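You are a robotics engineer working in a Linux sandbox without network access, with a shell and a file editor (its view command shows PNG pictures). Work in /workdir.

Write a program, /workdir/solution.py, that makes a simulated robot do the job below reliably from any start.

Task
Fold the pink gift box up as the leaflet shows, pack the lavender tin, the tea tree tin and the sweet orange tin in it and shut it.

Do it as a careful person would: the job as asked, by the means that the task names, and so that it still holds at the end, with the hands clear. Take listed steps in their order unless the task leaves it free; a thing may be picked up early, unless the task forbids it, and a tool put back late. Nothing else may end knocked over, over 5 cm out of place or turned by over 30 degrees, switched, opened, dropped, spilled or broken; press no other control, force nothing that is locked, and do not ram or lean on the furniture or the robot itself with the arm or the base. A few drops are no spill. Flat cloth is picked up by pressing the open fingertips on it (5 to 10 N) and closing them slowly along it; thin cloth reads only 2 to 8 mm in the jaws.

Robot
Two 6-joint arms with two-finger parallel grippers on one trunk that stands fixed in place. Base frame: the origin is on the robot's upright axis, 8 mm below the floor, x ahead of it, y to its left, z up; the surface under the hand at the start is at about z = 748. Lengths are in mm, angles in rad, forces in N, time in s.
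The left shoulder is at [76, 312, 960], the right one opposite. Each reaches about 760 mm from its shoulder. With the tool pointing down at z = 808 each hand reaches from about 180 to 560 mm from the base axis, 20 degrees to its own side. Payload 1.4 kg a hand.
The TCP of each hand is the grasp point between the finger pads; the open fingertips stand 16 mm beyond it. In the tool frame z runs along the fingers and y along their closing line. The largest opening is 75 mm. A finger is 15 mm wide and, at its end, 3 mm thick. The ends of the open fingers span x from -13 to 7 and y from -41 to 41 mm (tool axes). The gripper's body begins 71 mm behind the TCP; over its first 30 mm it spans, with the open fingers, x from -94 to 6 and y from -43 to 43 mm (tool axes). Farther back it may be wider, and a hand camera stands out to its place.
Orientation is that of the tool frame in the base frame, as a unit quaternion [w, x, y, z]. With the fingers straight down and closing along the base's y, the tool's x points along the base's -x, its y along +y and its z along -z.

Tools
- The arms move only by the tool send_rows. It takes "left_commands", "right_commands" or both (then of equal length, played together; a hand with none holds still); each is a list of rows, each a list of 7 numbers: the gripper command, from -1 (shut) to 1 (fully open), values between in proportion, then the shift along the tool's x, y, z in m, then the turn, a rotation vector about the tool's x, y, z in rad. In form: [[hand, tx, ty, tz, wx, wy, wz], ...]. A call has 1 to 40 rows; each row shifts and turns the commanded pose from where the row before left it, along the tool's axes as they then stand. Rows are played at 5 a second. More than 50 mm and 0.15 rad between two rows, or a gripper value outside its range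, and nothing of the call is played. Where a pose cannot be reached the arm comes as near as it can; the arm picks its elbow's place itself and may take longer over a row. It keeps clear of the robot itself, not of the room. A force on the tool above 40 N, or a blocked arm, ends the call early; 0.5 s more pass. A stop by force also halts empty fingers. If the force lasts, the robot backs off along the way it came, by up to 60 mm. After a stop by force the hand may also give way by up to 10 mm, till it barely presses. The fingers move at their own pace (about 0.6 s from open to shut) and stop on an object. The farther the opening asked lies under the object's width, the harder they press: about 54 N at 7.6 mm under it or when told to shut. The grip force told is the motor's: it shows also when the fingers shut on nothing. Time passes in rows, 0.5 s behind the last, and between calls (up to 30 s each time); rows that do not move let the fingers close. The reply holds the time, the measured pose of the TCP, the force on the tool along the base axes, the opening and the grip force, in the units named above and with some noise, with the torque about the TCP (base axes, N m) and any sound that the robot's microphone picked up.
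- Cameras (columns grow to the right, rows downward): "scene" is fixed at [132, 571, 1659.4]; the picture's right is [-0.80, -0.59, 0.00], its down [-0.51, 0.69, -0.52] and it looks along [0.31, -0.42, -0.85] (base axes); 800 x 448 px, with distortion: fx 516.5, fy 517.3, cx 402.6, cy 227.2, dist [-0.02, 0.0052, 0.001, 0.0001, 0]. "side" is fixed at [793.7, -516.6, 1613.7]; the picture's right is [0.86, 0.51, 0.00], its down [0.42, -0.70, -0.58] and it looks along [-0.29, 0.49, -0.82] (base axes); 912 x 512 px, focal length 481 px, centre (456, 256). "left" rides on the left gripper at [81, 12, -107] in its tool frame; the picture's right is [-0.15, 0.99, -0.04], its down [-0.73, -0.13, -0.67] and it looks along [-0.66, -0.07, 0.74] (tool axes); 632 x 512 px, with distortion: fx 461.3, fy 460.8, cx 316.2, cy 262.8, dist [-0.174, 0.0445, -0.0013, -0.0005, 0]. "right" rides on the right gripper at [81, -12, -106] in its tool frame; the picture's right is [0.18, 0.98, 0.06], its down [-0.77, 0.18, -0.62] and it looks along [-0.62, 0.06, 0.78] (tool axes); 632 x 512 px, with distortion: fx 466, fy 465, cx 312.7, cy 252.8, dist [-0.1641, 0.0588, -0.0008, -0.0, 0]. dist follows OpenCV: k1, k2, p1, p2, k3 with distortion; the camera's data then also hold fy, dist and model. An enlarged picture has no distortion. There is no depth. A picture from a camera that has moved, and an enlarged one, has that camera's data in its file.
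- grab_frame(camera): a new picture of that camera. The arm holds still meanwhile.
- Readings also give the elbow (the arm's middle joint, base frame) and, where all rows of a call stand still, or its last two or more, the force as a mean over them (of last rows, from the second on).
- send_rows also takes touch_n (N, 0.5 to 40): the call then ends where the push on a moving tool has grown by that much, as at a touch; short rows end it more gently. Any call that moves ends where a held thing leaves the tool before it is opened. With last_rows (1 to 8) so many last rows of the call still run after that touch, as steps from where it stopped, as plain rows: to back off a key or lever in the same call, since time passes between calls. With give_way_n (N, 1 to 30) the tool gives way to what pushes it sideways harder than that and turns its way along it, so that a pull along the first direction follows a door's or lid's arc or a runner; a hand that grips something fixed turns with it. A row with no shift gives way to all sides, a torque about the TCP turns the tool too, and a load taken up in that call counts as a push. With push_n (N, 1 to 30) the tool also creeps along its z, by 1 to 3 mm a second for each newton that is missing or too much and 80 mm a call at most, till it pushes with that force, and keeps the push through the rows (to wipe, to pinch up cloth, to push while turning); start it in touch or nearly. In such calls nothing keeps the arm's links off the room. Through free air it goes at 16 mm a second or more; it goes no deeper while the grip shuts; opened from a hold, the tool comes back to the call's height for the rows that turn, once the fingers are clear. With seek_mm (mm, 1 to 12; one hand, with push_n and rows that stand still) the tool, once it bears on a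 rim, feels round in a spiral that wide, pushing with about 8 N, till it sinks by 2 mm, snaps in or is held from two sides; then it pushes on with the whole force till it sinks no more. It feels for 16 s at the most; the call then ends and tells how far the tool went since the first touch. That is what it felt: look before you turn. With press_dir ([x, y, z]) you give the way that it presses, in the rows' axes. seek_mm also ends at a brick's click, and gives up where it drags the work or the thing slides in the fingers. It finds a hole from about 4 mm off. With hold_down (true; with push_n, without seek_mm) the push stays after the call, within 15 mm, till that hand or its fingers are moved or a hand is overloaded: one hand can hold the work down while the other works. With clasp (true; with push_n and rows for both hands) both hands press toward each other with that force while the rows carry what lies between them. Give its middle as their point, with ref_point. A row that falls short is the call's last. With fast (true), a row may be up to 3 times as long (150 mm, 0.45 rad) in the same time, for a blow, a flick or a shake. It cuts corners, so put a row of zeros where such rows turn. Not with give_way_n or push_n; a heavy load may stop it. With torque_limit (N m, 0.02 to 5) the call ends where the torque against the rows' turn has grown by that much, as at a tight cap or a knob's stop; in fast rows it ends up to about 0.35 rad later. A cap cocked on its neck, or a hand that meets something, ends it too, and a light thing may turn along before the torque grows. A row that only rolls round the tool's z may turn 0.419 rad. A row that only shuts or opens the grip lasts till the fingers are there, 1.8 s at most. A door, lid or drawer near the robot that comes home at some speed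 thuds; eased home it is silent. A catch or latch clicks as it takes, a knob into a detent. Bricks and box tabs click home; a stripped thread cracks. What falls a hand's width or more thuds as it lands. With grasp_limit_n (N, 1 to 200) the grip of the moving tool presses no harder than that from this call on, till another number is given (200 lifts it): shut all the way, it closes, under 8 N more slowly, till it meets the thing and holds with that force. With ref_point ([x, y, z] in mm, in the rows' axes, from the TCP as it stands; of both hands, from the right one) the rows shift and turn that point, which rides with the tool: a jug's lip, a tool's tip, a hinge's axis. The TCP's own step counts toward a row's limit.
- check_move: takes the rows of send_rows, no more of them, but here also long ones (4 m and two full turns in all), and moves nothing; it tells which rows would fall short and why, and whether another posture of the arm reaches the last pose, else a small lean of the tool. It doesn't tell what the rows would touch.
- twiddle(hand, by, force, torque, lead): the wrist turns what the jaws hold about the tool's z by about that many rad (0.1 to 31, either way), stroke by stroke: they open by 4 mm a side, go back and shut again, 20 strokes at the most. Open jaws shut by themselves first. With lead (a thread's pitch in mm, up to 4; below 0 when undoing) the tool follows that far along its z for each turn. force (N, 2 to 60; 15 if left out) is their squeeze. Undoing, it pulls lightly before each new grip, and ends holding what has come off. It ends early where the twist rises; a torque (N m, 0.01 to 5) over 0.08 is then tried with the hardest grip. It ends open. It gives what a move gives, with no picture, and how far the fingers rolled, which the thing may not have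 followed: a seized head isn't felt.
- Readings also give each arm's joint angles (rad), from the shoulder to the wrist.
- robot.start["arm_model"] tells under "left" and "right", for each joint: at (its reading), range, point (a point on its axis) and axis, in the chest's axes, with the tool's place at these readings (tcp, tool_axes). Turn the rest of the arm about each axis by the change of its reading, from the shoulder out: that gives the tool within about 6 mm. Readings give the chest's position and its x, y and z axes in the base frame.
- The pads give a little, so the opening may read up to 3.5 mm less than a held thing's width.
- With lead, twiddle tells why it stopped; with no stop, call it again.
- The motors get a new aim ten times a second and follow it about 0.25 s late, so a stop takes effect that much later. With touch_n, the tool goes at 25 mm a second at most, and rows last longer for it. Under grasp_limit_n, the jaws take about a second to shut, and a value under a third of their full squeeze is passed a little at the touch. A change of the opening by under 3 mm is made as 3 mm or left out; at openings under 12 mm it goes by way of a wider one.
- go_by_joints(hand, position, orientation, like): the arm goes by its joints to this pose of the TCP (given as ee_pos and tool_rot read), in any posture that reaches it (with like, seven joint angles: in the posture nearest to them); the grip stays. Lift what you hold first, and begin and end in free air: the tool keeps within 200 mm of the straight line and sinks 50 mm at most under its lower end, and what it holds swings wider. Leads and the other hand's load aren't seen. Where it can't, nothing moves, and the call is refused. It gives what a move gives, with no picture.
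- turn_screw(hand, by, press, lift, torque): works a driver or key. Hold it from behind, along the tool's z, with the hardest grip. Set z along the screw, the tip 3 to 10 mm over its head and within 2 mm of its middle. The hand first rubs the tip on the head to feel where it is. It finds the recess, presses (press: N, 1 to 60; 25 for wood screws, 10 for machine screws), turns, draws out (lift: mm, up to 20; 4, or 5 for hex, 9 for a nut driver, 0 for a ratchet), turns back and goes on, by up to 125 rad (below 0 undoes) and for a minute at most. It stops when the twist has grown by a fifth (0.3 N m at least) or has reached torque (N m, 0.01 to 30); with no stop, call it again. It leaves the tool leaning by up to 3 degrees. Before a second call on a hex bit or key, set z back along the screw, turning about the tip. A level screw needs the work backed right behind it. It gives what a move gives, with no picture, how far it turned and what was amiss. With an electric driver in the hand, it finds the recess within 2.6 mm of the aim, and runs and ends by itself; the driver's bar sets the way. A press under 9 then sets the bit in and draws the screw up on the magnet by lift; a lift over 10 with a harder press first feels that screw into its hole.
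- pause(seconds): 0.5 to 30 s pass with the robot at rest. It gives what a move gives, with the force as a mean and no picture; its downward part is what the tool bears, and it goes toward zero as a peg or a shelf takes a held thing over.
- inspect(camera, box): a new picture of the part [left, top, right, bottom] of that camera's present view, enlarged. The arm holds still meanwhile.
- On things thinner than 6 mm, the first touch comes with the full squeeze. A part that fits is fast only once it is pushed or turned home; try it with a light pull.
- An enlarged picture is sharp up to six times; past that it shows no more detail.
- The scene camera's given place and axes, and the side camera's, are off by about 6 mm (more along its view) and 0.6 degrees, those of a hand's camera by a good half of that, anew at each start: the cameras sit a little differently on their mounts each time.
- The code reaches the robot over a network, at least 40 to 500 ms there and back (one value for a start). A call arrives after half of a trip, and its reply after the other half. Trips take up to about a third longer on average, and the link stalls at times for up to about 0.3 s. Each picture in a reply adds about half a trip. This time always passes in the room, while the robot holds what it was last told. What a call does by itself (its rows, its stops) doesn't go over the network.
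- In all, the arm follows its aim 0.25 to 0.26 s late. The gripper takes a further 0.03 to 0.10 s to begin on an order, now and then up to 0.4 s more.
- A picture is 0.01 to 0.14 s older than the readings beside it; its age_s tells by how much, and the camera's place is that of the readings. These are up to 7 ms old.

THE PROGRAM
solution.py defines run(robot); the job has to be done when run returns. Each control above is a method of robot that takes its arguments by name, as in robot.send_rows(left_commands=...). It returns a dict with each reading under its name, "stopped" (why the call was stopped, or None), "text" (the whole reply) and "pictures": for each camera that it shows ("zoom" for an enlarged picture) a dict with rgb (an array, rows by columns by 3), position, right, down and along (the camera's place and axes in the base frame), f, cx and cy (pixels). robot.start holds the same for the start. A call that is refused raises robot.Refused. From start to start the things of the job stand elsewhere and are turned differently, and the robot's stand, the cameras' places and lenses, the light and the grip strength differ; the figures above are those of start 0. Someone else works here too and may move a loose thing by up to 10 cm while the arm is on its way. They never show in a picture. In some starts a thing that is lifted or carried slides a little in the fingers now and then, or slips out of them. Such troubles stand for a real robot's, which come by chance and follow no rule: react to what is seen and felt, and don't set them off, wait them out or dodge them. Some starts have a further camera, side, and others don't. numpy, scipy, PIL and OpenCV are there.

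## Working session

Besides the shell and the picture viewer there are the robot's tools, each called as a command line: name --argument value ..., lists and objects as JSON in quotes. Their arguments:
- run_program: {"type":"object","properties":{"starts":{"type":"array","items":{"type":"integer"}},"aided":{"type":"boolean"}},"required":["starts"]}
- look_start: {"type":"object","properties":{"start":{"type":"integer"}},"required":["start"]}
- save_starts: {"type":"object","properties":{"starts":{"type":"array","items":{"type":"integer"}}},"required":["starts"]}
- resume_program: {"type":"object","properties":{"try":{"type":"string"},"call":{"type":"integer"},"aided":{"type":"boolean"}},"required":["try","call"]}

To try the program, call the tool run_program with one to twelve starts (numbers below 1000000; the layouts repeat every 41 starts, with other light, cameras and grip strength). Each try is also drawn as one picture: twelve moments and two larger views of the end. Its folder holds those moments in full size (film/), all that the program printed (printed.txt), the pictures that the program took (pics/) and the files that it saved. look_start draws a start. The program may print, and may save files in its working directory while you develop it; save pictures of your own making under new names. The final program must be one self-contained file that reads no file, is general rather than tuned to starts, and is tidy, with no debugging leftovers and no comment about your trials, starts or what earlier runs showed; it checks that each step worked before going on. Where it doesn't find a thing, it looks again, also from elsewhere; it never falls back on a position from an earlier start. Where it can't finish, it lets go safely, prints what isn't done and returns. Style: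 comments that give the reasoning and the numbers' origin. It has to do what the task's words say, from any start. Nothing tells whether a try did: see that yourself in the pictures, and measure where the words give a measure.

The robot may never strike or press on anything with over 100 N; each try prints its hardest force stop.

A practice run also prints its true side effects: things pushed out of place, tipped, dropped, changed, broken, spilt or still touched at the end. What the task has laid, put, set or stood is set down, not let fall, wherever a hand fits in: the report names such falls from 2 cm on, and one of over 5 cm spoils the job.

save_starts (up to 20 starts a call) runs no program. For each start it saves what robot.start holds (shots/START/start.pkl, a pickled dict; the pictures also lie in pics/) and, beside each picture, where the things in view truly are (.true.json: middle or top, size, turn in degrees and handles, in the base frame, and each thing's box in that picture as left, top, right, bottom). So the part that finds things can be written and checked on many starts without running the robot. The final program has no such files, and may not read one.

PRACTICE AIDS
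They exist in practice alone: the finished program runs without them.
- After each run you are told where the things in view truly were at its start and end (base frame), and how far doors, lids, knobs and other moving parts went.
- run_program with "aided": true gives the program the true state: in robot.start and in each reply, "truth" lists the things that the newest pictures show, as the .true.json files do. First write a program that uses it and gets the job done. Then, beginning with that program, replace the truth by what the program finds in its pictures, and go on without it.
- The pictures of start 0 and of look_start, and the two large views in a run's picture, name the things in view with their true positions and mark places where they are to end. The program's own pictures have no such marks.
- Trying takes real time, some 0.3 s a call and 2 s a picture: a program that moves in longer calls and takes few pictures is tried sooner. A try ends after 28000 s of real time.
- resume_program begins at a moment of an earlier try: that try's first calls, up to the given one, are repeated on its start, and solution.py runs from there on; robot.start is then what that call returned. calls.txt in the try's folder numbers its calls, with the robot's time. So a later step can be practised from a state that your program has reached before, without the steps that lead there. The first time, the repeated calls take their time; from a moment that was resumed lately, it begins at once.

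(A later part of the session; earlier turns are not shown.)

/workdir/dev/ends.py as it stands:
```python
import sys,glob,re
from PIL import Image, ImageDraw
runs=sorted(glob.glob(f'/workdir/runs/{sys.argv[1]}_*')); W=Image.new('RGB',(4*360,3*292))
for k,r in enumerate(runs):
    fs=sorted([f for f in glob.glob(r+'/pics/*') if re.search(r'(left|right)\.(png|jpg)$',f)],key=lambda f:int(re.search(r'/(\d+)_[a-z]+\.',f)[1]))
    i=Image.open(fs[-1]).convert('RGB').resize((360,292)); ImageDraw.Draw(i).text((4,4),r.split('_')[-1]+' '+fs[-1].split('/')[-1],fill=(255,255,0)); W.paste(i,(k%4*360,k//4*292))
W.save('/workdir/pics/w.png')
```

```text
truly, parts that move: pink gift box right back ear turns from 90 (shut) to 0 (open) degrees: 0 at the start, -41 to 137.9 on the way, 89.4 at the end; pink gift box right side turns from 90 (shut) to 0 (open) degrees: 0 at the start, 0 to 151.9 on the way, 90 at the end; pink gift box right lid wing turns from 90 (shut) to 0 (open) degrees: 0 at the start, 0 to 155.3 on the way, 90.7 at the end; pink gift box right front ear turns from 90 (shut) to 0 (open) degrees: -0 at the start, -40.6 to 138 on the way, 89.6 at the end; pink gift box back wall turns from 90 (shut) to 0 (open) degrees: -0 at the start, -0.4 to 90.6 on the way, 87.2 at the end; pink gift box lid turns from 90 (shut) to 0 (open) degrees: -0 at the start, -0.1 to 91.3 on the way, 90.6 at the end; pink gift box lid flap turns from 90 (shut) to 0 (open) degrees: 0 at the start, 0 to 127 on the way, 88.6 at the end; pink gift box front wall turns from 90 (shut) to 0 (open) degrees: -0 at the start, -3.2 to 90.6 on the way, 89.4 at the end
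The box is folded, packed and shut.

start 450: the program ran to its end; ended at 2652 s after 1365 calls; force stops 0; side effects: none; picture: runs/102_start450/film.png
truly, at the start (base frame, mm): pink gift box middle [354.0, -193.0, 734.0], turned 155.0 degrees; lavender tin middle [367.0, 90.0, 746.0], turned -68.0 degrees; pink gift box inside top [353.0, -194.0, 736.0], turned 155.0 degrees; tea tree tin middle [312.0, 40.0, 746.0], turned 5.0 degrees; sweet orange tin middle [431.0, 160.0, 746.0], turned -4.0 degrees; pink gift box back wall middle [318.0, -271.0, 734.0], turned to -0.0 degrees (shut 90.0, open 0.0); pink gift box front wall middle [390.0, -115.0, 734.0], turned to -0.0 degrees (shut 90.0, open 0.0); pink gift box right side middle [245.0, -142.0, 734.0], turned to 0.0 degrees (shut 90.0, open 0.0); pink gift box wall top middle [402.0, -90.0, 734.0], turned to -0.0 degrees (shut 90.0, open 0.0); pink gift box left side middle [464.0, -244.0, 734.0], turned to 0.0 degrees (shut 90.0, open 0.0); pink gift box right back ear middle [209.0, -219.0, 734.0], turned to 0.0 degrees (shut 90.0, open 0.0); pink gift box left back ear middle [427.0, -321.0, 734.0], turned to 0.0 degrees (shut 90.0, open 0.0); pink gift box right front ear middle [282.0, -63.0, 734.0], turned to -0.0 degrees (shut 90.0, open 0.0); pink gift box lid middle [284.0, -344.0, 734.0], turned to -0.0 degrees (shut 90.0, open 0.0); pink gift box inner wall middle [413.0, -66.0, 734.0], turned to -0.0 degrees (shut 90.0, open 0.0); pink gift box left front ear middle [500.0, -164.0, 734.0], turned to -0.0 degrees (shut 90.0, open 0.0)
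truly, at the end (base frame, mm): pink gift box middle [386.0, -134.0, 734.0], turned 177.0 degrees; lavender tin middle [442.0, -140.0, 744.0], turned -82.0 degrees; pink gift box inside top [386.0, -136.0, 736.0], turned 177.0 degrees; tea tree tin middle [329.0, -136.0, 744.0], turned 43.0 degrees; sweet orange tin middle [388.0, -136.0, 744.0], turned 83.0 degrees; pink gift box right back ear middle [314.0, -189.0, 758.0], turned to 89.4 degrees (shut 90.0, open 0.0); pink gift box back wall middle [383.0, -197.0, 758.0], turned to 87.4 degrees (shut 90.0, open 0.0); pink gift box lid middle [385.0, -141.0, 782.0], turned to 92.8 degrees (shut 90.0, open 0.0); pink gift box left back ear middle [452.0, -196.0, 758.0], turned to 89.4 degrees (shut 90.0, open 0.0); pink gift box right lid wing middle [293.0, -134.0, 765.0], turned to 89.0 degrees (shut 90.0, open 0.0); pink gift box right side middle [289.0, -130.0, 758.0], turned to 90.2 degrees (shut 90.0, open 0.0); pink gift box left lid wing middle [477.0, -143.0, 765.0], turned to 91.8 degrees (shut 90.0, open 0.0); tin tray middle [361.0, 114.0, 738.0], turned 133.0 degrees; pink gift box wall top middle [388.0, -76.0, 783.0], turned to 86.3 degrees (shut 90.0, open 0.0); pink gift box left side middle [482.0, -138.0, 758.0], turned to 90.1 degrees (shut 90.0, open 0.0); pink gift box lid flap middle [388.0, -84.0, 762.0], turned to 86.8 degrees (shut 90.0, open 0.0)
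truly, parts that move: pink gift box back wall turns from 90 (shut) to 0 (open) degrees: -0 at the start, -1.7 to 90.6 on the way, 87.4 at the end; pink gift box front wall turns from 90 (shut) to 0 (open) degrees: -0 at the start, -2.9 to 90.7 on the way, 89.4 at the end; pink gift box right side turns from 90 (shut) to 0 (open) degrees: 0 at the start, 0 to 160.9 on the way, 90.2 at the end; pink gift box wall top turns from 90 (shut) to 0 (open) degrees: -0 at the start, -0.1 to 97.5 on the way, 86.3 at the end; pink gift box left side turns from 90 (shut) to 0 (open) degrees: 0 at the start, 0 to 157.2 on the way, 90.1 at the end; pink gift box right back ear turns from 90 (shut) to 0 (open) degrees: 0 at the start, -71.3 to 136.8 on the way, 89.4 at the end; pink gift box left back ear turns from 90 (shut) to 0 (open) degrees: 0 at the start, -58.4 to 146.9 on the way, 89.4 at the end; pink gift box right front ear turns from 90 (shut) to 0 (open) degrees: -0 at the start, -71 to 147.1 on the way, 89.6 at the end
The box is folded, packed and shut.
```

```bash
cd /workdir && python3 dev/ends.py 102; ls runs/102_start442 | head; ls runs/102_start442/pics | wc -l; cat runs/102_start442/printed.txt | head -60; cat src/90_main.py
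```

```text
calls.txt
film
film.png
pics
printed.txt
solution.py
600
Backing off: the box is not as it was
Backing off: the lid does not stay shut
Backing off: the box is not as it was
Backing off: the box is not as it was
Backing off: the lid does not stay shut
Backing off: the box is not as it was
Backing off: the box is not as it was
Backing off: the lid does not stay shut
Not done: shutting the lid


# ---------------------------------------------------------------------------
# The job
# ---------------------------------------------------------------------------

def lift_off(rig, arm):
    """Take the push off a hand, set down any tin that it holds, open it and lift it."""
    tip, axes = arm.pose()
    arm.goal, arm.bearing = arm.q + arm.slack(), 0.0
    rig.move(arm, [arm.goal] * 3, np.outer([0.6, 0.25, 0], arm.force))
    if arm.squeeze > 20 and abs(arm.opening - 2 * TIN_RADIUS) < 5:
        rig.move(arm, arm.line([(np.r_[tip[:2], rig.belief.table() + 5], axes)], 6))
        arm.goal = arm.q + arm.slack()
    if arm.opening > EMPTY:
        rig.move(arm, [arm.goal] * 2, None, [arm.grip, min(arm.opening + 45, FULL_OPENING)])
    try:
        rise(rig, arm)
    except Failed:          # the shoulder and the elbow can always lift the hand
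        rig.move(arm, arm.swing(arm.goal - [0, 0.3, 0.15, 0, 0, 0]), np.zeros(3))


def withdraw(rig, trouble):
    """Take both hands up, the one that holds the box down last; one that is hemmed in waits its turn."""
    print("Backing off:", trouble)
    P("TROUBLE", trouble, [f.name for f in traceback.extract_tb(trouble.__traceback__)])  # DEV
    for arm in rig.arms.values():           # so that the next try goes about it differently
        arm.shunned.append(arm.aim)
    down = sorted(rig.arms.values(), key=lambda arm: arm.opening < EMPTY)
    for arm in 3 * down:
        if arm in down:
            try:
                lift_off(rig, arm)
                down.remove(arm)
            except Failed:
                rig.anchor(arm)
    rig.belief.nudged(15.0)


def attempt(rig, step, *details, elsewhere=False):
    """Try a step once, and see what has come of it."""
    try:
        make_room(rig, lambda: step(rig, *details), elsewhere)
        perform(step(rig, *details))
        for arm in rig.arms.values():
            arm.shunned = []
    except (Failed, rig.robot.Refused) as trouble:
        withdraw(rig, trouble)
    for arm in rig.arms.values():
        if arm.adrift:
            rig.anchor(arm)
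    rig.belief.nudged(3.0)
    rig.belief.doubt([name for name, spread in rig.belief.spreads().items() if 0 < spread < rad(3)], 1.5)
    observe(rig)


def achieve(rig, done, step, *details, tries=4):
    for tried in range(tries):
        if done():
            return
        attempt(rig, step, *details, elsewhere=tried > 1)
    if not done():
        raise Failed(f"{tries} tries did not do it")


def stands(rig, name, degrees):
    return lambda: rig.belief.angles()[name] > rad(degrees)


def fold_up(rig, name, fold, least):
    """Fold a panel over to `fold` degrees, or farther if it then springs back to under `least`."""
    short, misses = 0.0, 0      # what is let pass once further strokes gain little; strokes that slipped
    for stroke in itertools.count():
        before = np.degrees(rig.belief.angles()[name])
        if before > least - short:
            return
        if stroke == 10:
            raise Failed(f"the {name} does not stay up")
        attempt(rig, raise_panel, name, rad(min(fold, 175)), misses)
        after = np.degrees(rig.belief.angles()[name])
        short += 2.5 * (before > least - 10)
        misses += after < min(before + 8, least - 10)
        if before > 20:
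            fold += np.clip((least + 4 - after) / 0.64, 0, 10)


def fold_sides(rig):
    for name in sorted(("side+", "side-"), key=lambda name: -next(raise_panel(rig, name, 0))):
        fold_up(rig, name, 163, 86)


def fold_ears(rig):
    for name in ("front ear+", "front ear-", "back ear+", "back ear-"):
        achieve(rig, stands(rig, name, 76), fold_ear, name)


def fold_front(rig):
    belief = rig.belief
    for _ in range(7):
        if not front_stands(belief):
            achieve(rig, lambda: inner_height(belief) > 11, raise_panel, "inner", rad(50))
            for name in ("side+", "side-"):
                if not stands(rig, name, 87)():
                    attempt(rig, right_wall, name)
            attempt(rig, roll_front)
        if front_stands(belief):
            attempt(rig, press_front)
        for _ in range(2):      # tabs that only stand on the floor let go when the wall is handled
            if front_stands(belief) and not rig.clicked:
                attempt(rig, right_wall, "front")
        if front_stands(belief):
            return
    raise Failed("the front's tabs do not click home")


def mend_front(rig):
    if not front_stands(rig.belief):
        fold_front(rig)


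def fold_lid(rig):
    for name, fold, least in (("wing+", 156, 84), ("wing-", 156, 84), ("flap", 121, 58)):
        fold_up(rig, name, fold, least)
        mend_front(rig)


def fold_back(rig):
    achieve(rig, stands(rig, "back", 9), lift_back)
    achieve(rig, stands(rig, "back", 33), raise_back)
    mend_front(rig)


def pack_tins(rig):
    for name in 2 * list(TIN_RINGS):        # the second round makes sure that all are still there
        for tried in range(9):
            locate_tin(rig, name)
            # A tin that has only fallen into the box is taken up and set down, if that can be done.
            if packed(rig.belief, name) and (name in rig.set_down or tried > 4):
                rig.set_down.add(name)
                break
            attempt(rig, pack_tin, name, tried < 3)
        else:
            raise Failed(f"the {name} does not get into the box")


def shut_box(rig):
    for _ in range(6):
        attempt(rig, press_lid if lid_slope(rig.belief) > rad(70) else close_lid)
        if lid_slope(rig.belief) > rad(86):
            return
    raise Failed("the lid does not stay shut")


STAGES = [("finding the things", survey), ("folding the sides up", fold_sides), ("folding the ears in", fold_ears),
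          ("rolling the front wall in", fold_front), ("folding the lid's wings and flap", fold_lid),
          ("raising the back wall", fold_back), ("packing the tins", pack_tins), ("shutting the lid", shut_box)]


def work(rig, stages):
    """Go through the stages, taking one up again after a setback; returns those that are not done."""
    setbacks = 0
    while stages and setbacks < 3:
        try:
            if setbacks and rig.belief.clutter:
                observe(rig)
            stages[0][1](rig)
            stages = stages[1:]
        except (Failed, rig.robot.Refused) as trouble:
            setbacks += 1
            withdraw(rig, trouble)
    for arm in rig.arms.values():
        with contextlib.suppress(Failed, rig.robot.Refused):
            park(rig, arm)
    return [name for name, _ in stages]


def run(robot):
    undone = work(Rig(robot), STAGES)
    print("Not done: " + ", ".join(undone) if undone else "The box is folded, packed and shut.")
```

```bash
cd /workdir && cat src/80_lid.py; cat src/55_look.py
```

```text
# ---------------------------------------------------------------------------
# The back wall and the lid
# ---------------------------------------------------------------------------

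LID_MOMENT = 190.0      # N mm, from pushing the lid over
LID_SPAN = 50.0         # mm between the fingers that stand on the lid
PIN = 13.0              # N with which the rear one of them pins the box to the table
PIN_LEVER = 10.5        # mm from the crease; any farther out, and that force alone would drive the lid down
TUCK = 4.8              # N bend the flap far enough in to pass the front wall
SHUT = {"back": (88, 3), "lid": (90, 10), "flap": (88, 0), "wing+": (90, 0), "wing-": (90, 0),
        "back ear+": (90, 0), "back ear-": (90, 0)}
AJAR = {"back": (50, 8), "lid": (35, 20), "flap": (60, 20)}


def lift_way(arm, along, roll, pitch, backs):
    """The way of a hand that pinches the flap and so raises the lid and the back wall."""
    panel = PANELS["flap"]
    spot = panel.pivot + 24 * panel.outward + along * X
    axes = about(2, pitch) @ frame(-panel.outward, roll * X)
    poses = [arm.belief.panel_pose("flap", dict(back=back, lid=min(0.6 * back, rad(10)))) for back in backs]
    return Way(arm, [(R @ spot + t, R @ axes) for R, t in poses], np.outer(np.minimum(6 * backs, 1.5), Z),
               10 * abs(pitch), 30.0)


def lift_back(rig):
    belief = rig.belief
    backs = np.linspace(belief.angles()["back"], rad(40), 16)
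    choices = list(itertools.product(rig.arms.values(), (-30, 0, 30), (1, -1), rad([-30, -15, 0, 15, 30])))
    ways = [lift_way(*choice, backs[::3]) for choice in choices]
    spots = grid((-55, -28, 0, 28, 55), (-15, 0, 15))
    score, number, spot, axes = plan_pair(rig, ways, spots, 0.02 * np.abs(spots[:, 0]) - 0.1 * spots[:, 1],
                                          belief.card())
    yield score
    arm = ways[number].arm
    park(rig, arm)
    hold(rig, rig.other(arm), spot, axes, 16)
    come_over(rig, arm, ways[number].tips[0], ways[number].axes[0], 30.0)
    glance(rig, arm)
    way = lift_way(*choices[number], np.r_[backs, [backs[-1]] * 12, np.linspace(backs[-1], sprung(backs[-1]), 8)])
    sink(rig, arm, way.tips[0], way.axes[0])
    belief.doubt(["back", "lid", "flap"], [8, 3, 6])
    shut(rig, arm, 20)
    follow(rig, way)
    rig.move(arm, [arm.goal], np.zeros(3), 30.0)
    belief.expect("back", sprung(backs[-1]), 8)
    park(rig, arm)
    let_go(rig, rig.other(arm))


def lid_way(arm, along, roll, pitch, lean, stages, opening=0.0):
    """The way of a hand that pushes the back wall upright and the lid over and down.

    Each stage gives the back wall's angle, the lid's, and the share of the push that is due;
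    below zero, the hand stands off by 12 mm a unit.
    """
    hand, wall, lid, steps = Straddle(arm, "back", along, roll, pitch), LID_Y - WALL_Y, FLAP_Y - LID_Y, []
    for back, bend, share in stages:
        # The lid's front edge lies on the finger's back at first, later its face on the fingertip.
        out = np.exp(1j * (back + bend))
        lever = np.interp(back + bend, [1.3, 1.9], [lid - 18, PIN_LEVER + LID_SPAN + 3])
        edge = wall * np.exp(1j * back) + (lid - 1j * SKIN) * out
        slope = max(back + bend, np.pi / 2 + lean + 0.17)
        tip = edge - (lid - lever) * np.exp(1j * slope) + 3.1 * np.exp(1j * lean) - 12 * min(share, 0)
        force = np.interp(bend, [0.2, 0.4], [PANELS["back"].moment / (lever + wall), LID_MOMENT / lever])
        push = max(share, 0) * force * (1j - np.interp(back + bend, [0.3, 1.2], [1.0, 0.2])) * out
        steps.append((hand.pose(tip, lean, opening / 2), hand.force(-push.real, -push.imag)))
    return Way(arm, *zip(*steps), 15 * abs(pitch) + 0.03 * abs(along), opening)


def tuck_way(arm, along, axes, stages):
    """The way of a fingertip that pushes the flap in; stages give the lid's angle, the flap's and the push."""
    belief, steps = arm.belief, []
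    for lid, flap, force in stages:
        R, t = belief.panel_pose("flap", dict(back=rad(89), lid=lid, flap=flap))
        corner = axes @ (np.clip(3 * R[:, 2] @ axes, -1, 1) * [7, 3.1, 0])
        tip = R @ [along, FLAP_Y + 29, -SKIN] + t - corner
        tip[2] = max(tip[2], belief.table() + TOP_Y - WALL_Y + 6 + standing(axes)[2])
        # Square to the flap, the push would drive the lid down; friction lets it point higher.
        steps.append(((tip, axes), force * (R[:, 2] - np.interp(flap, rad([85, 106]), [0.45, 0.15]) * R[:, 1])))
    return Way(arm, *zip(*steps))


def press_way(arm, along, roll, pitch, stages):
    """The way of a hand that stands square on the lid; stages give its angle and the push ahead and down.

    The finger by the crease pins the box to the table, and the other one gives the lid the hand's angle.
    """
    hand, middle = Straddle(arm, "back", along, roll, pitch), PIN_LEVER + LID_SPAN / 2 - 1j * SKIN
    poses = [hand.pose(1j * (LID_Y - WALL_Y + middle * np.exp(1j * lid)), lid - np.pi / 2) for lid, _, _ in stages]
    return Way(arm, poses, [hand.force(*push) for _, *push in stages], 15 * abs(pitch) + 0.03 * abs(along), LID_SPAN)


def follow_both(rig, *ways):
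    rig.play({way.arm: way.arm.steps(way.arm.joints(way.tips, way.axes)[0], way.forces) for way in ways})


def up_and_over(belief, last):
    """Stages that take the lid from where it rests to this angle on the upright back wall."""
    back, lid = belief.angles()["back"], belief.angles()["lid"]
    bent = max(lid, rad(10))
    return ([(back, lid, share) for share in (-2.3, -1.2, -0.4, 0)]
            + [(angle, bent, min(0.5 + angle - back, 1)) for angle in np.arange(back, np.pi / 2, 0.07)]
            + [(np.pi / 2, angle, 1) for angle in np.r_[bent:last:0.07, max(bent, last)]])


def raise_back(rig):
    belief = rig.belief
    stages = up_and_over(belief, 0)
    stages += stages[-1:] * 12 + [(rad(a), rad(6), (a - 46) / 80) for a in range(88, 30, -4)]
    choices = list(itertools.product(rig.arms.values(), (-30, 0, 30), (1, -1), rad([-30, -15, 0, 15, 30]),
                                     rad([-35, -20])))
    ways = [lid_way(*choice, stages[::4]) for choice in choices]
    card = np.r_[belief.card(), belief.card(carried("lid"), dict(back=np.pi / 2, lid=rad(15)))]
    spots = grid((-55, -28, 0, 28, 55), (-20, -5))
    score, number, spot, axes = plan_pair(rig, ways, spots, 0.05 * np.abs(spots[:, 0]), card)
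    yield score
    arm = ways[number].arm
    park(rig, arm)
    hold(rig, rig.other(arm), spot, axes, 16)
    come_over(rig, arm, ways[number].tips[0], ways[number].axes[0])
    glance(rig, arm)
    way = lid_way(*choices[number], stages)
    sink(rig, arm, way.tips[0], way.axes[0])
    belief.doubt(["back", "lid"], [15, 6])
    follow(rig, way)
    belief.expect("back", rad(45), 15)
    park(rig, arm)
    let_go(rig, rig.other(arm))


def lead(arm):
    """How far a fingertip is beyond its goal, towards the back of the box."""
    return (arm.pose()[0] - arm.pose(arm.goal)[0]) @ arm.belief.box_pose()[1][:, 1]


def tuck_flap(rig, choice, along, axes):
    """Bend the flap in with one fingertip while the other hand lowers the lid, until it is behind the wall."""
    arm, finger, flap, lid = choice[0], rig.other(choice[0]), rig.belief.angles()["flap"], rad(58)

    def both(stages):
        """The hand on the lid takes up the tuck, and 3 N more keep the back wall upright."""
        presses = [(lid, push + 1.5 + 2 * share, 6 + (PIN - 6) * share) for lid, _, push in stages
                   for share in [1 if lid > rad(60) else min(push / TUCK, 1)]]
        follow_both(rig, tuck_way(finger, along, axes, stages), press_way(*choice, presses))

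    before, more = lead(arm), 0.0
    follow_both(rig, press_way(*choice, np.linspace((rad(50), 1.5, 3), (lid, 1.5, 6), 5)))
    start = tuck_way(finger, along, axes, [(lid, flap - 0.25, 0)]).tips[0]
    rig.travel(finger, finger.line([(start - 25 * rig.belief.box_pose()[1] @ Y, axes), (start, axes)]))
    path = np.r_[np.linspace((lid, flap - 0.1), (lid, rad(108)), 12), np.linspace((lid, rad(108)), rad([72, 106]), 6)]
    for part in path.reshape(-1, 3, 2):
        both(np.c_[part, np.interp(part[:, 1], [flap - 0.05, flap + 0.05, rad(106)], [0, 2.5 + more, TUCK + more])])
        if finger.pose()[0][2] > finger.pose(finger.goal)[0][2] + 10:
            both(np.linspace((*part[-1], TUCK), (rad(50), flap - 0.3, 0), 6))
            raise Failed("the flap stands on the front wall")       # pressing on would unfold it
        # The arm gives 5 mm a newton, and a flap that is bent too far no longer holds the lid.
        more = np.clip(more - 0.15 * (lead(finger) - lead(arm) + before), -2.5, 3)
    both([(rad(75), rad(105), TUCK + more), (rad(77), rad(95), 3), (rad(79), rad(85), 0), (rad(80), rad(55), 0)])


def level_lid(rig, choice, first):
    """Turn the lid down till it lies level: nothing stops it there, and only the flap's friction holds it."""
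    follow_both(rig, press_way(*choice, np.linspace((first, 3.5, PIN), (rad(91), 3.5, PIN), 8)))
    rig.wait(5)
    let_go(rig, choice[0])


def lid_choices(rig):
    return list(itertools.product(rig.arms.values(), (-30, 0, 30), (1, -1), rad([-30, -15, 0, 15, 30])))


def close_lid(rig):
    belief, choices, lean = rig.belief, lid_choices(rig), rad(-40)
    over, back = up_and_over(belief, np.pi / 2 + lean), belief.box_pose()[1] @ Y
    ways = [lid_way(*choice, lean, over[::4], LID_SPAN) + press_way(*choice, [(rad(60), 9, PIN), (rad(80), 9, PIN)])
            for choice in choices]
    card = np.concatenate([belief.card(carried("lid"), dict(back=np.pi / 2, lid=rad(a))) for a in (0, 20, 35, 50)])
    spots = grid((-50, -25, 0, 25, 50), [3.6 - WALL_Y]) + (TOP_Y - WALL_Y + 1) * Z
    score, number, spot, axes = plan_pair(rig, ways, spots, 0.1 * np.abs(spots[:, 0]), card,
                                          [(0 * Z, -11 * Z), (12 * back + 30 * Z, TUCK * back)])
    yield score
    choice, arm = choices[number], ways[number].arm
    holder = rig.other(arm)
    park(rig, arm)
    hold(rig, holder, spot, axes, 11)       # pressed harder, it slips off the narrow top of the wall
    come_over(rig, arm, ways[number].tips[0], ways[number].axes[0], LID_SPAN)
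    glance(rig, arm)
    way = lid_way(*choice, lean, over, LID_SPAN)
    sink(rig, arm, way.tips[0], way.axes[0])
    belief.outcomes = [SHUT, AJAR]
    follow(rig, way, counter=1.0)
    rig.move(holder, [holder.goal] * 3, np.outer([0.6, 0.25, 0], holder.force))
    tip = holder.pose(holder.goal)[0]
    rig.travel(holder, holder.line([(tip + 6 * Z - 5 * back, axes), (tip + 12 * Z - 35 * back, axes)]))
    tuck_flap(rig, choice, spot[0], axes)
    park(rig, holder)
    level_lid(rig, choice, rad(80))


def lid_slope(belief):
    """How far the lid has come over from standing upright."""
    return belief.angles()["back"] + belief.angles()["lid"] - np.pi / 2


def press_lid(rig):
    """Take a lid whose flap is in the rest of the way down."""
    choices, first = lid_choices(rig), lid_slope(rig.belief)
    stages = [(first, 0, 0), (first, 1, 5), (first, 2, 10), (first, 3.5, PIN)]
    ways = [press_way(*choice, stages) for choice in choices]
    scores = [worth(way.room()[0].min()) - way.price for way in ways]
    yield max(scores)
    choice, way = choices[np.argmax(scores)], ways[np.argmax(scores)]
    park(rig, rig.other(way.arm))
    come_over(rig, way.arm, way.tips[0], way.axes[0], LID_SPAN)
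    glance(rig, way.arm)
    way = press_way(*choice, stages)
    sink(rig, way.arm, way.tips[0] + 5 * Z, way.axes[0])
    rig.belief.outcomes = [SHUT, AJAR]
    follow_both(rig, way)
    level_lid(rig, choice, first)


# ---------------------------------------------------------------------------
# Looking
# ---------------------------------------------------------------------------

def find_box(view):
    """Search a whole picture for the box, folded as it is believed to be, and note its place."""
    belief, cell, half = view.belief, 7, 46
    pink, valid = view.from_above(view.pink, cell)
    if valid.sum() < 500:
        return False
    valid = valid.astype(np.float32)
    pink = np.clip(pink, *np.percentile(pink[valid > 0], [20, 97])).astype(np.float32) * valid
    ray, poses, best = belief.box_pose()[0] - view.pose()[0], panel_poses(belief.angles()), (0, None)
    for yaw in rad(np.arange(0, 360, 4)):
        shape = np.zeros((2 * half + 1,) * 2, np.float32)
        for name, (R, t) in poses.items():
            corners = (PANELS[name].outline @ R[:, :2].T + t) @ about(2, yaw).T
            corners = (corners - np.outer(corners[:, 2], ray / ray[2]))[:, 1::-1] / cell + half
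            cv2.fillPoly(shape, [np.round(corners).astype(np.int32)], 1)
        # The correlation of the box's outline with pinkness, over the cells in view around it.
        around = cv2.dilate(shape, np.ones((9, 9)))
        inner, whole, inner_sum, whole_sum, squares = (
            cv2.filter2D(image, -1, kernel, borderType=cv2.BORDER_CONSTANT) for image, kernel in
            ((valid, shape), (valid + 1e-4, around), (pink, shape), (pink, around), (pink ** 2, around)))
        spread = (inner - inner ** 2 / whole + 30) * (squares - whole_sum ** 2 / whole + 3)
        score = (inner_sum - inner * whole_sum / whole) / np.sqrt(np.maximum(spread, 1))
        if score.max() > best[0]:
            best = score.max(), np.r_[CORNER + cell * np.array(np.unravel_index(score.argmax(), score.shape)), yaw]
    if best[0] < 0.6:
        return False
    before, index = belief.snapshot(), np.r_[view.index, belief.at["box"]]
    belief.reset(belief.at["box"][[0, 1, 3]], best[1], [200, 200, 1])

    def in_camera(x):
        """The search gives the place only relative to this camera, whose own is uncertain."""
        (position, axes), (origin, turn) = view.pose(x), belief.box_pose(x)
        ray = axes @ aim
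        miss = origin - position - ray * (origin - position)[2] / ray[2]
        return np.r_[miss[:2], axes @ heading @ turn[:, 1]]

    position, axes = view.pose()
    aim, heading = (belief.box_pose()[0] - position) @ axes, belief.box_pose()[1][:, 0] @ axes
    belief.update(index, belief.jacobian(in_camera, belief.x, index), np.zeros(3), [5, 5, 0.04])
    if not recognise([view]):
        belief.restore(before)
        return False
    return True


def glance(rig, arm):
    """Look at the box from where the hand is, just before that goes down to it."""
    belief, view = rig.belief, rig.view(arm.hand)
    before = belief.snapshot()
    agreed = fit_box(view)
    found = edges_found(view, belief.x)
    if len(found) > 40 and max(agreed, found.sum()) < 0.45 * len(found):
        belief.restore(before)
        raise Failed("the box is not as it was")


def close_up(rig, target):
    """The fixed camera's enlarged picture of 200 mm around the target."""
    view = View(rig.belief, "scene", rig.robot.start["pictures"]["scene"])
    size = np.array(view.rgb.shape[1::-1])
    half = size * min(0.5, 200 * view.focal[1] / np.linalg.norm(target - view.position) / size[1])
    middle = np.clip(view.pixels(target), half, size - half)
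    return rig.view("scene", [int(v) for v in np.r_[middle - half, middle + half]])


def look_at(rig, arm, target, distance, shun=()):
    """Take a picture of the target from above, or aslant in a posture unlike the shunned ones."""
    position, lens = arm.mount
    turns = orientations(110, 16, 0.75)
    axes, farther = np.tile(turns, (3, 1, 1)), np.repeat([0, 0.15, 0.35], len(turns))
    rays = axes @ lens @ unit([0, -0.18, 1])        # the fingers hide the picture's lower half
    tips = target - distance * (1 + farther[:, None]) * rays + axes @ (TIP - position)
    (q, _), (room, centres), other = arm.joints(tips, axes), leeway(arm, tips, axes), rig.other(arm)
    room = np.min([room, arm_gap(centres[:, 0], balls(other.chain, other.goal, other.grip)) - 20,
                   tips[:, 2] - free_height(rig.belief)], axis=0)
    price = np.arccos(np.clip(-rays[:, 2], -1, 1)) + 0.1 * np.linalg.norm(q - arm.goal, axis=1)
    if len(shun):
        price = 5 * np.maximum(price, 0.9) - np.linalg.norm((q[:, None] - shun) * [1, 1, 1, 1, 1, 0.5], axis=2).min(1)
    rise(rig, arm)
    arm.grip = 0.0
    swing_to(rig, arm, q[np.argmax(worth(room) - 25 * price - 90 * farther)])
    return rig.view(arm.hand)


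def sweep(rig):
    """Pictures of the table within reach, one after the other; the first four cover most of it."""
    for x, y in ((400, 80), (420, 320), (420, -200), (420, -420), (560, 160), (540, 400), (300, 200),
                 (560, -80), (300, -20), (340, 480), (540, -380), (320, -560)):
        arm = rig.left if y > -50 else rig.right
        park(rig, rig.other(arm))
        yield look_at(rig, arm, np.array([x, y, rig.belief.table()]), 400)


def search_box(rig):
    """Find the box with the fixed camera, or else by looking over the table with the hands."""
    for arm in rig.arms.values():
        park(rig, arm)
    if not (find_box(rig.view("scene")) or any(map(find_box, sweep(rig)))):
        raise Failed("the box is nowhere to be seen")


def observe(rig):
    """Look the box over until its place and all its creases are known."""
    belief, postures = rig.belief, []
    for attempt in range(5):
        unsure = [name for name, spread in belief.spreads().items()
                  if spread > LOOSE or any(name in outcome for outcome in belief.outcomes[1:])]
        target = sum(card.min(0) + card.max(0) for card in (belief.card(), belief.card(unsure or NAMES))) / 4
        arm = min(rig.arms.values(), key=lambda arm: np.linalg.norm(arm.chain.base - target))
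        park(rig, rig.other(arm))
        views = []
        for _ in range(2 if unsure else 1):     # a panel that is seen edge-on hardly shows
            views.append(look_at(rig, arm, target, 370, shun=postures))
            postures.append(arm.goal)
        views.append(close_up(rig, target))
        if not recognise(views):
            belief.doubt(belief.folded(), 15)
            if not any(map(find_box, views)):
                search_box(rig)
        elif attempt < 2 and misplaced(views):
            belief.doubt(misplaced(views), 20)
        elif attempt > 0 or max(belief.spreads().values()) < LOOSE:
            for name, spread in belief.spreads().items():
                if spread > LOOSE:          # hidden from all sides
                    belief.expect(name, belief.angles()[name], 3)
            if front_stands(belief) and inner_height(belief) > 15:
                belief.assume(caught(90))   # pink on pink, the inner wall hardly shows; but only it holds the front up
            if rig.set_down:
                belief.tins.update(find_tins(views[0]))
            return
    raise Failed("the box does not look as it should")


def survey(rig):
    """Learn both arms' errors from pictures of the flat blank, whose shape is known, and map the table."""
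    belief, views = rig.belief, []
    for arm in rig.arms.values():
        rig.anchor(arm)
        arm.grip = 0.0
    search_box(rig)
    views.append(rig.view("scene"))
    for arm in (rig.right, rig.left):
        park(rig, rig.other(arm))
        postures = []
        for distance in (400, 330, 300, 280, 280):
            views.append(look_at(rig, arm, belief.on_panel("floor", 30 * Y), distance, shun=postures))
            postures.append(arm.goal)
            if not recognise(views[-1:]):
                find_box(views[-1])
    for number, view in enumerate(sweep(rig)):
        views.append(view)
        belief.tins.update(find_tins(view))
        if number >= 3 and len(belief.tins) == len(TIN_RINGS):
            break
    if not belief.tins:
        raise Failed("the tins are nowhere to be seen")
    belief.clutter = Clutter(views, belief.tins.values())
```

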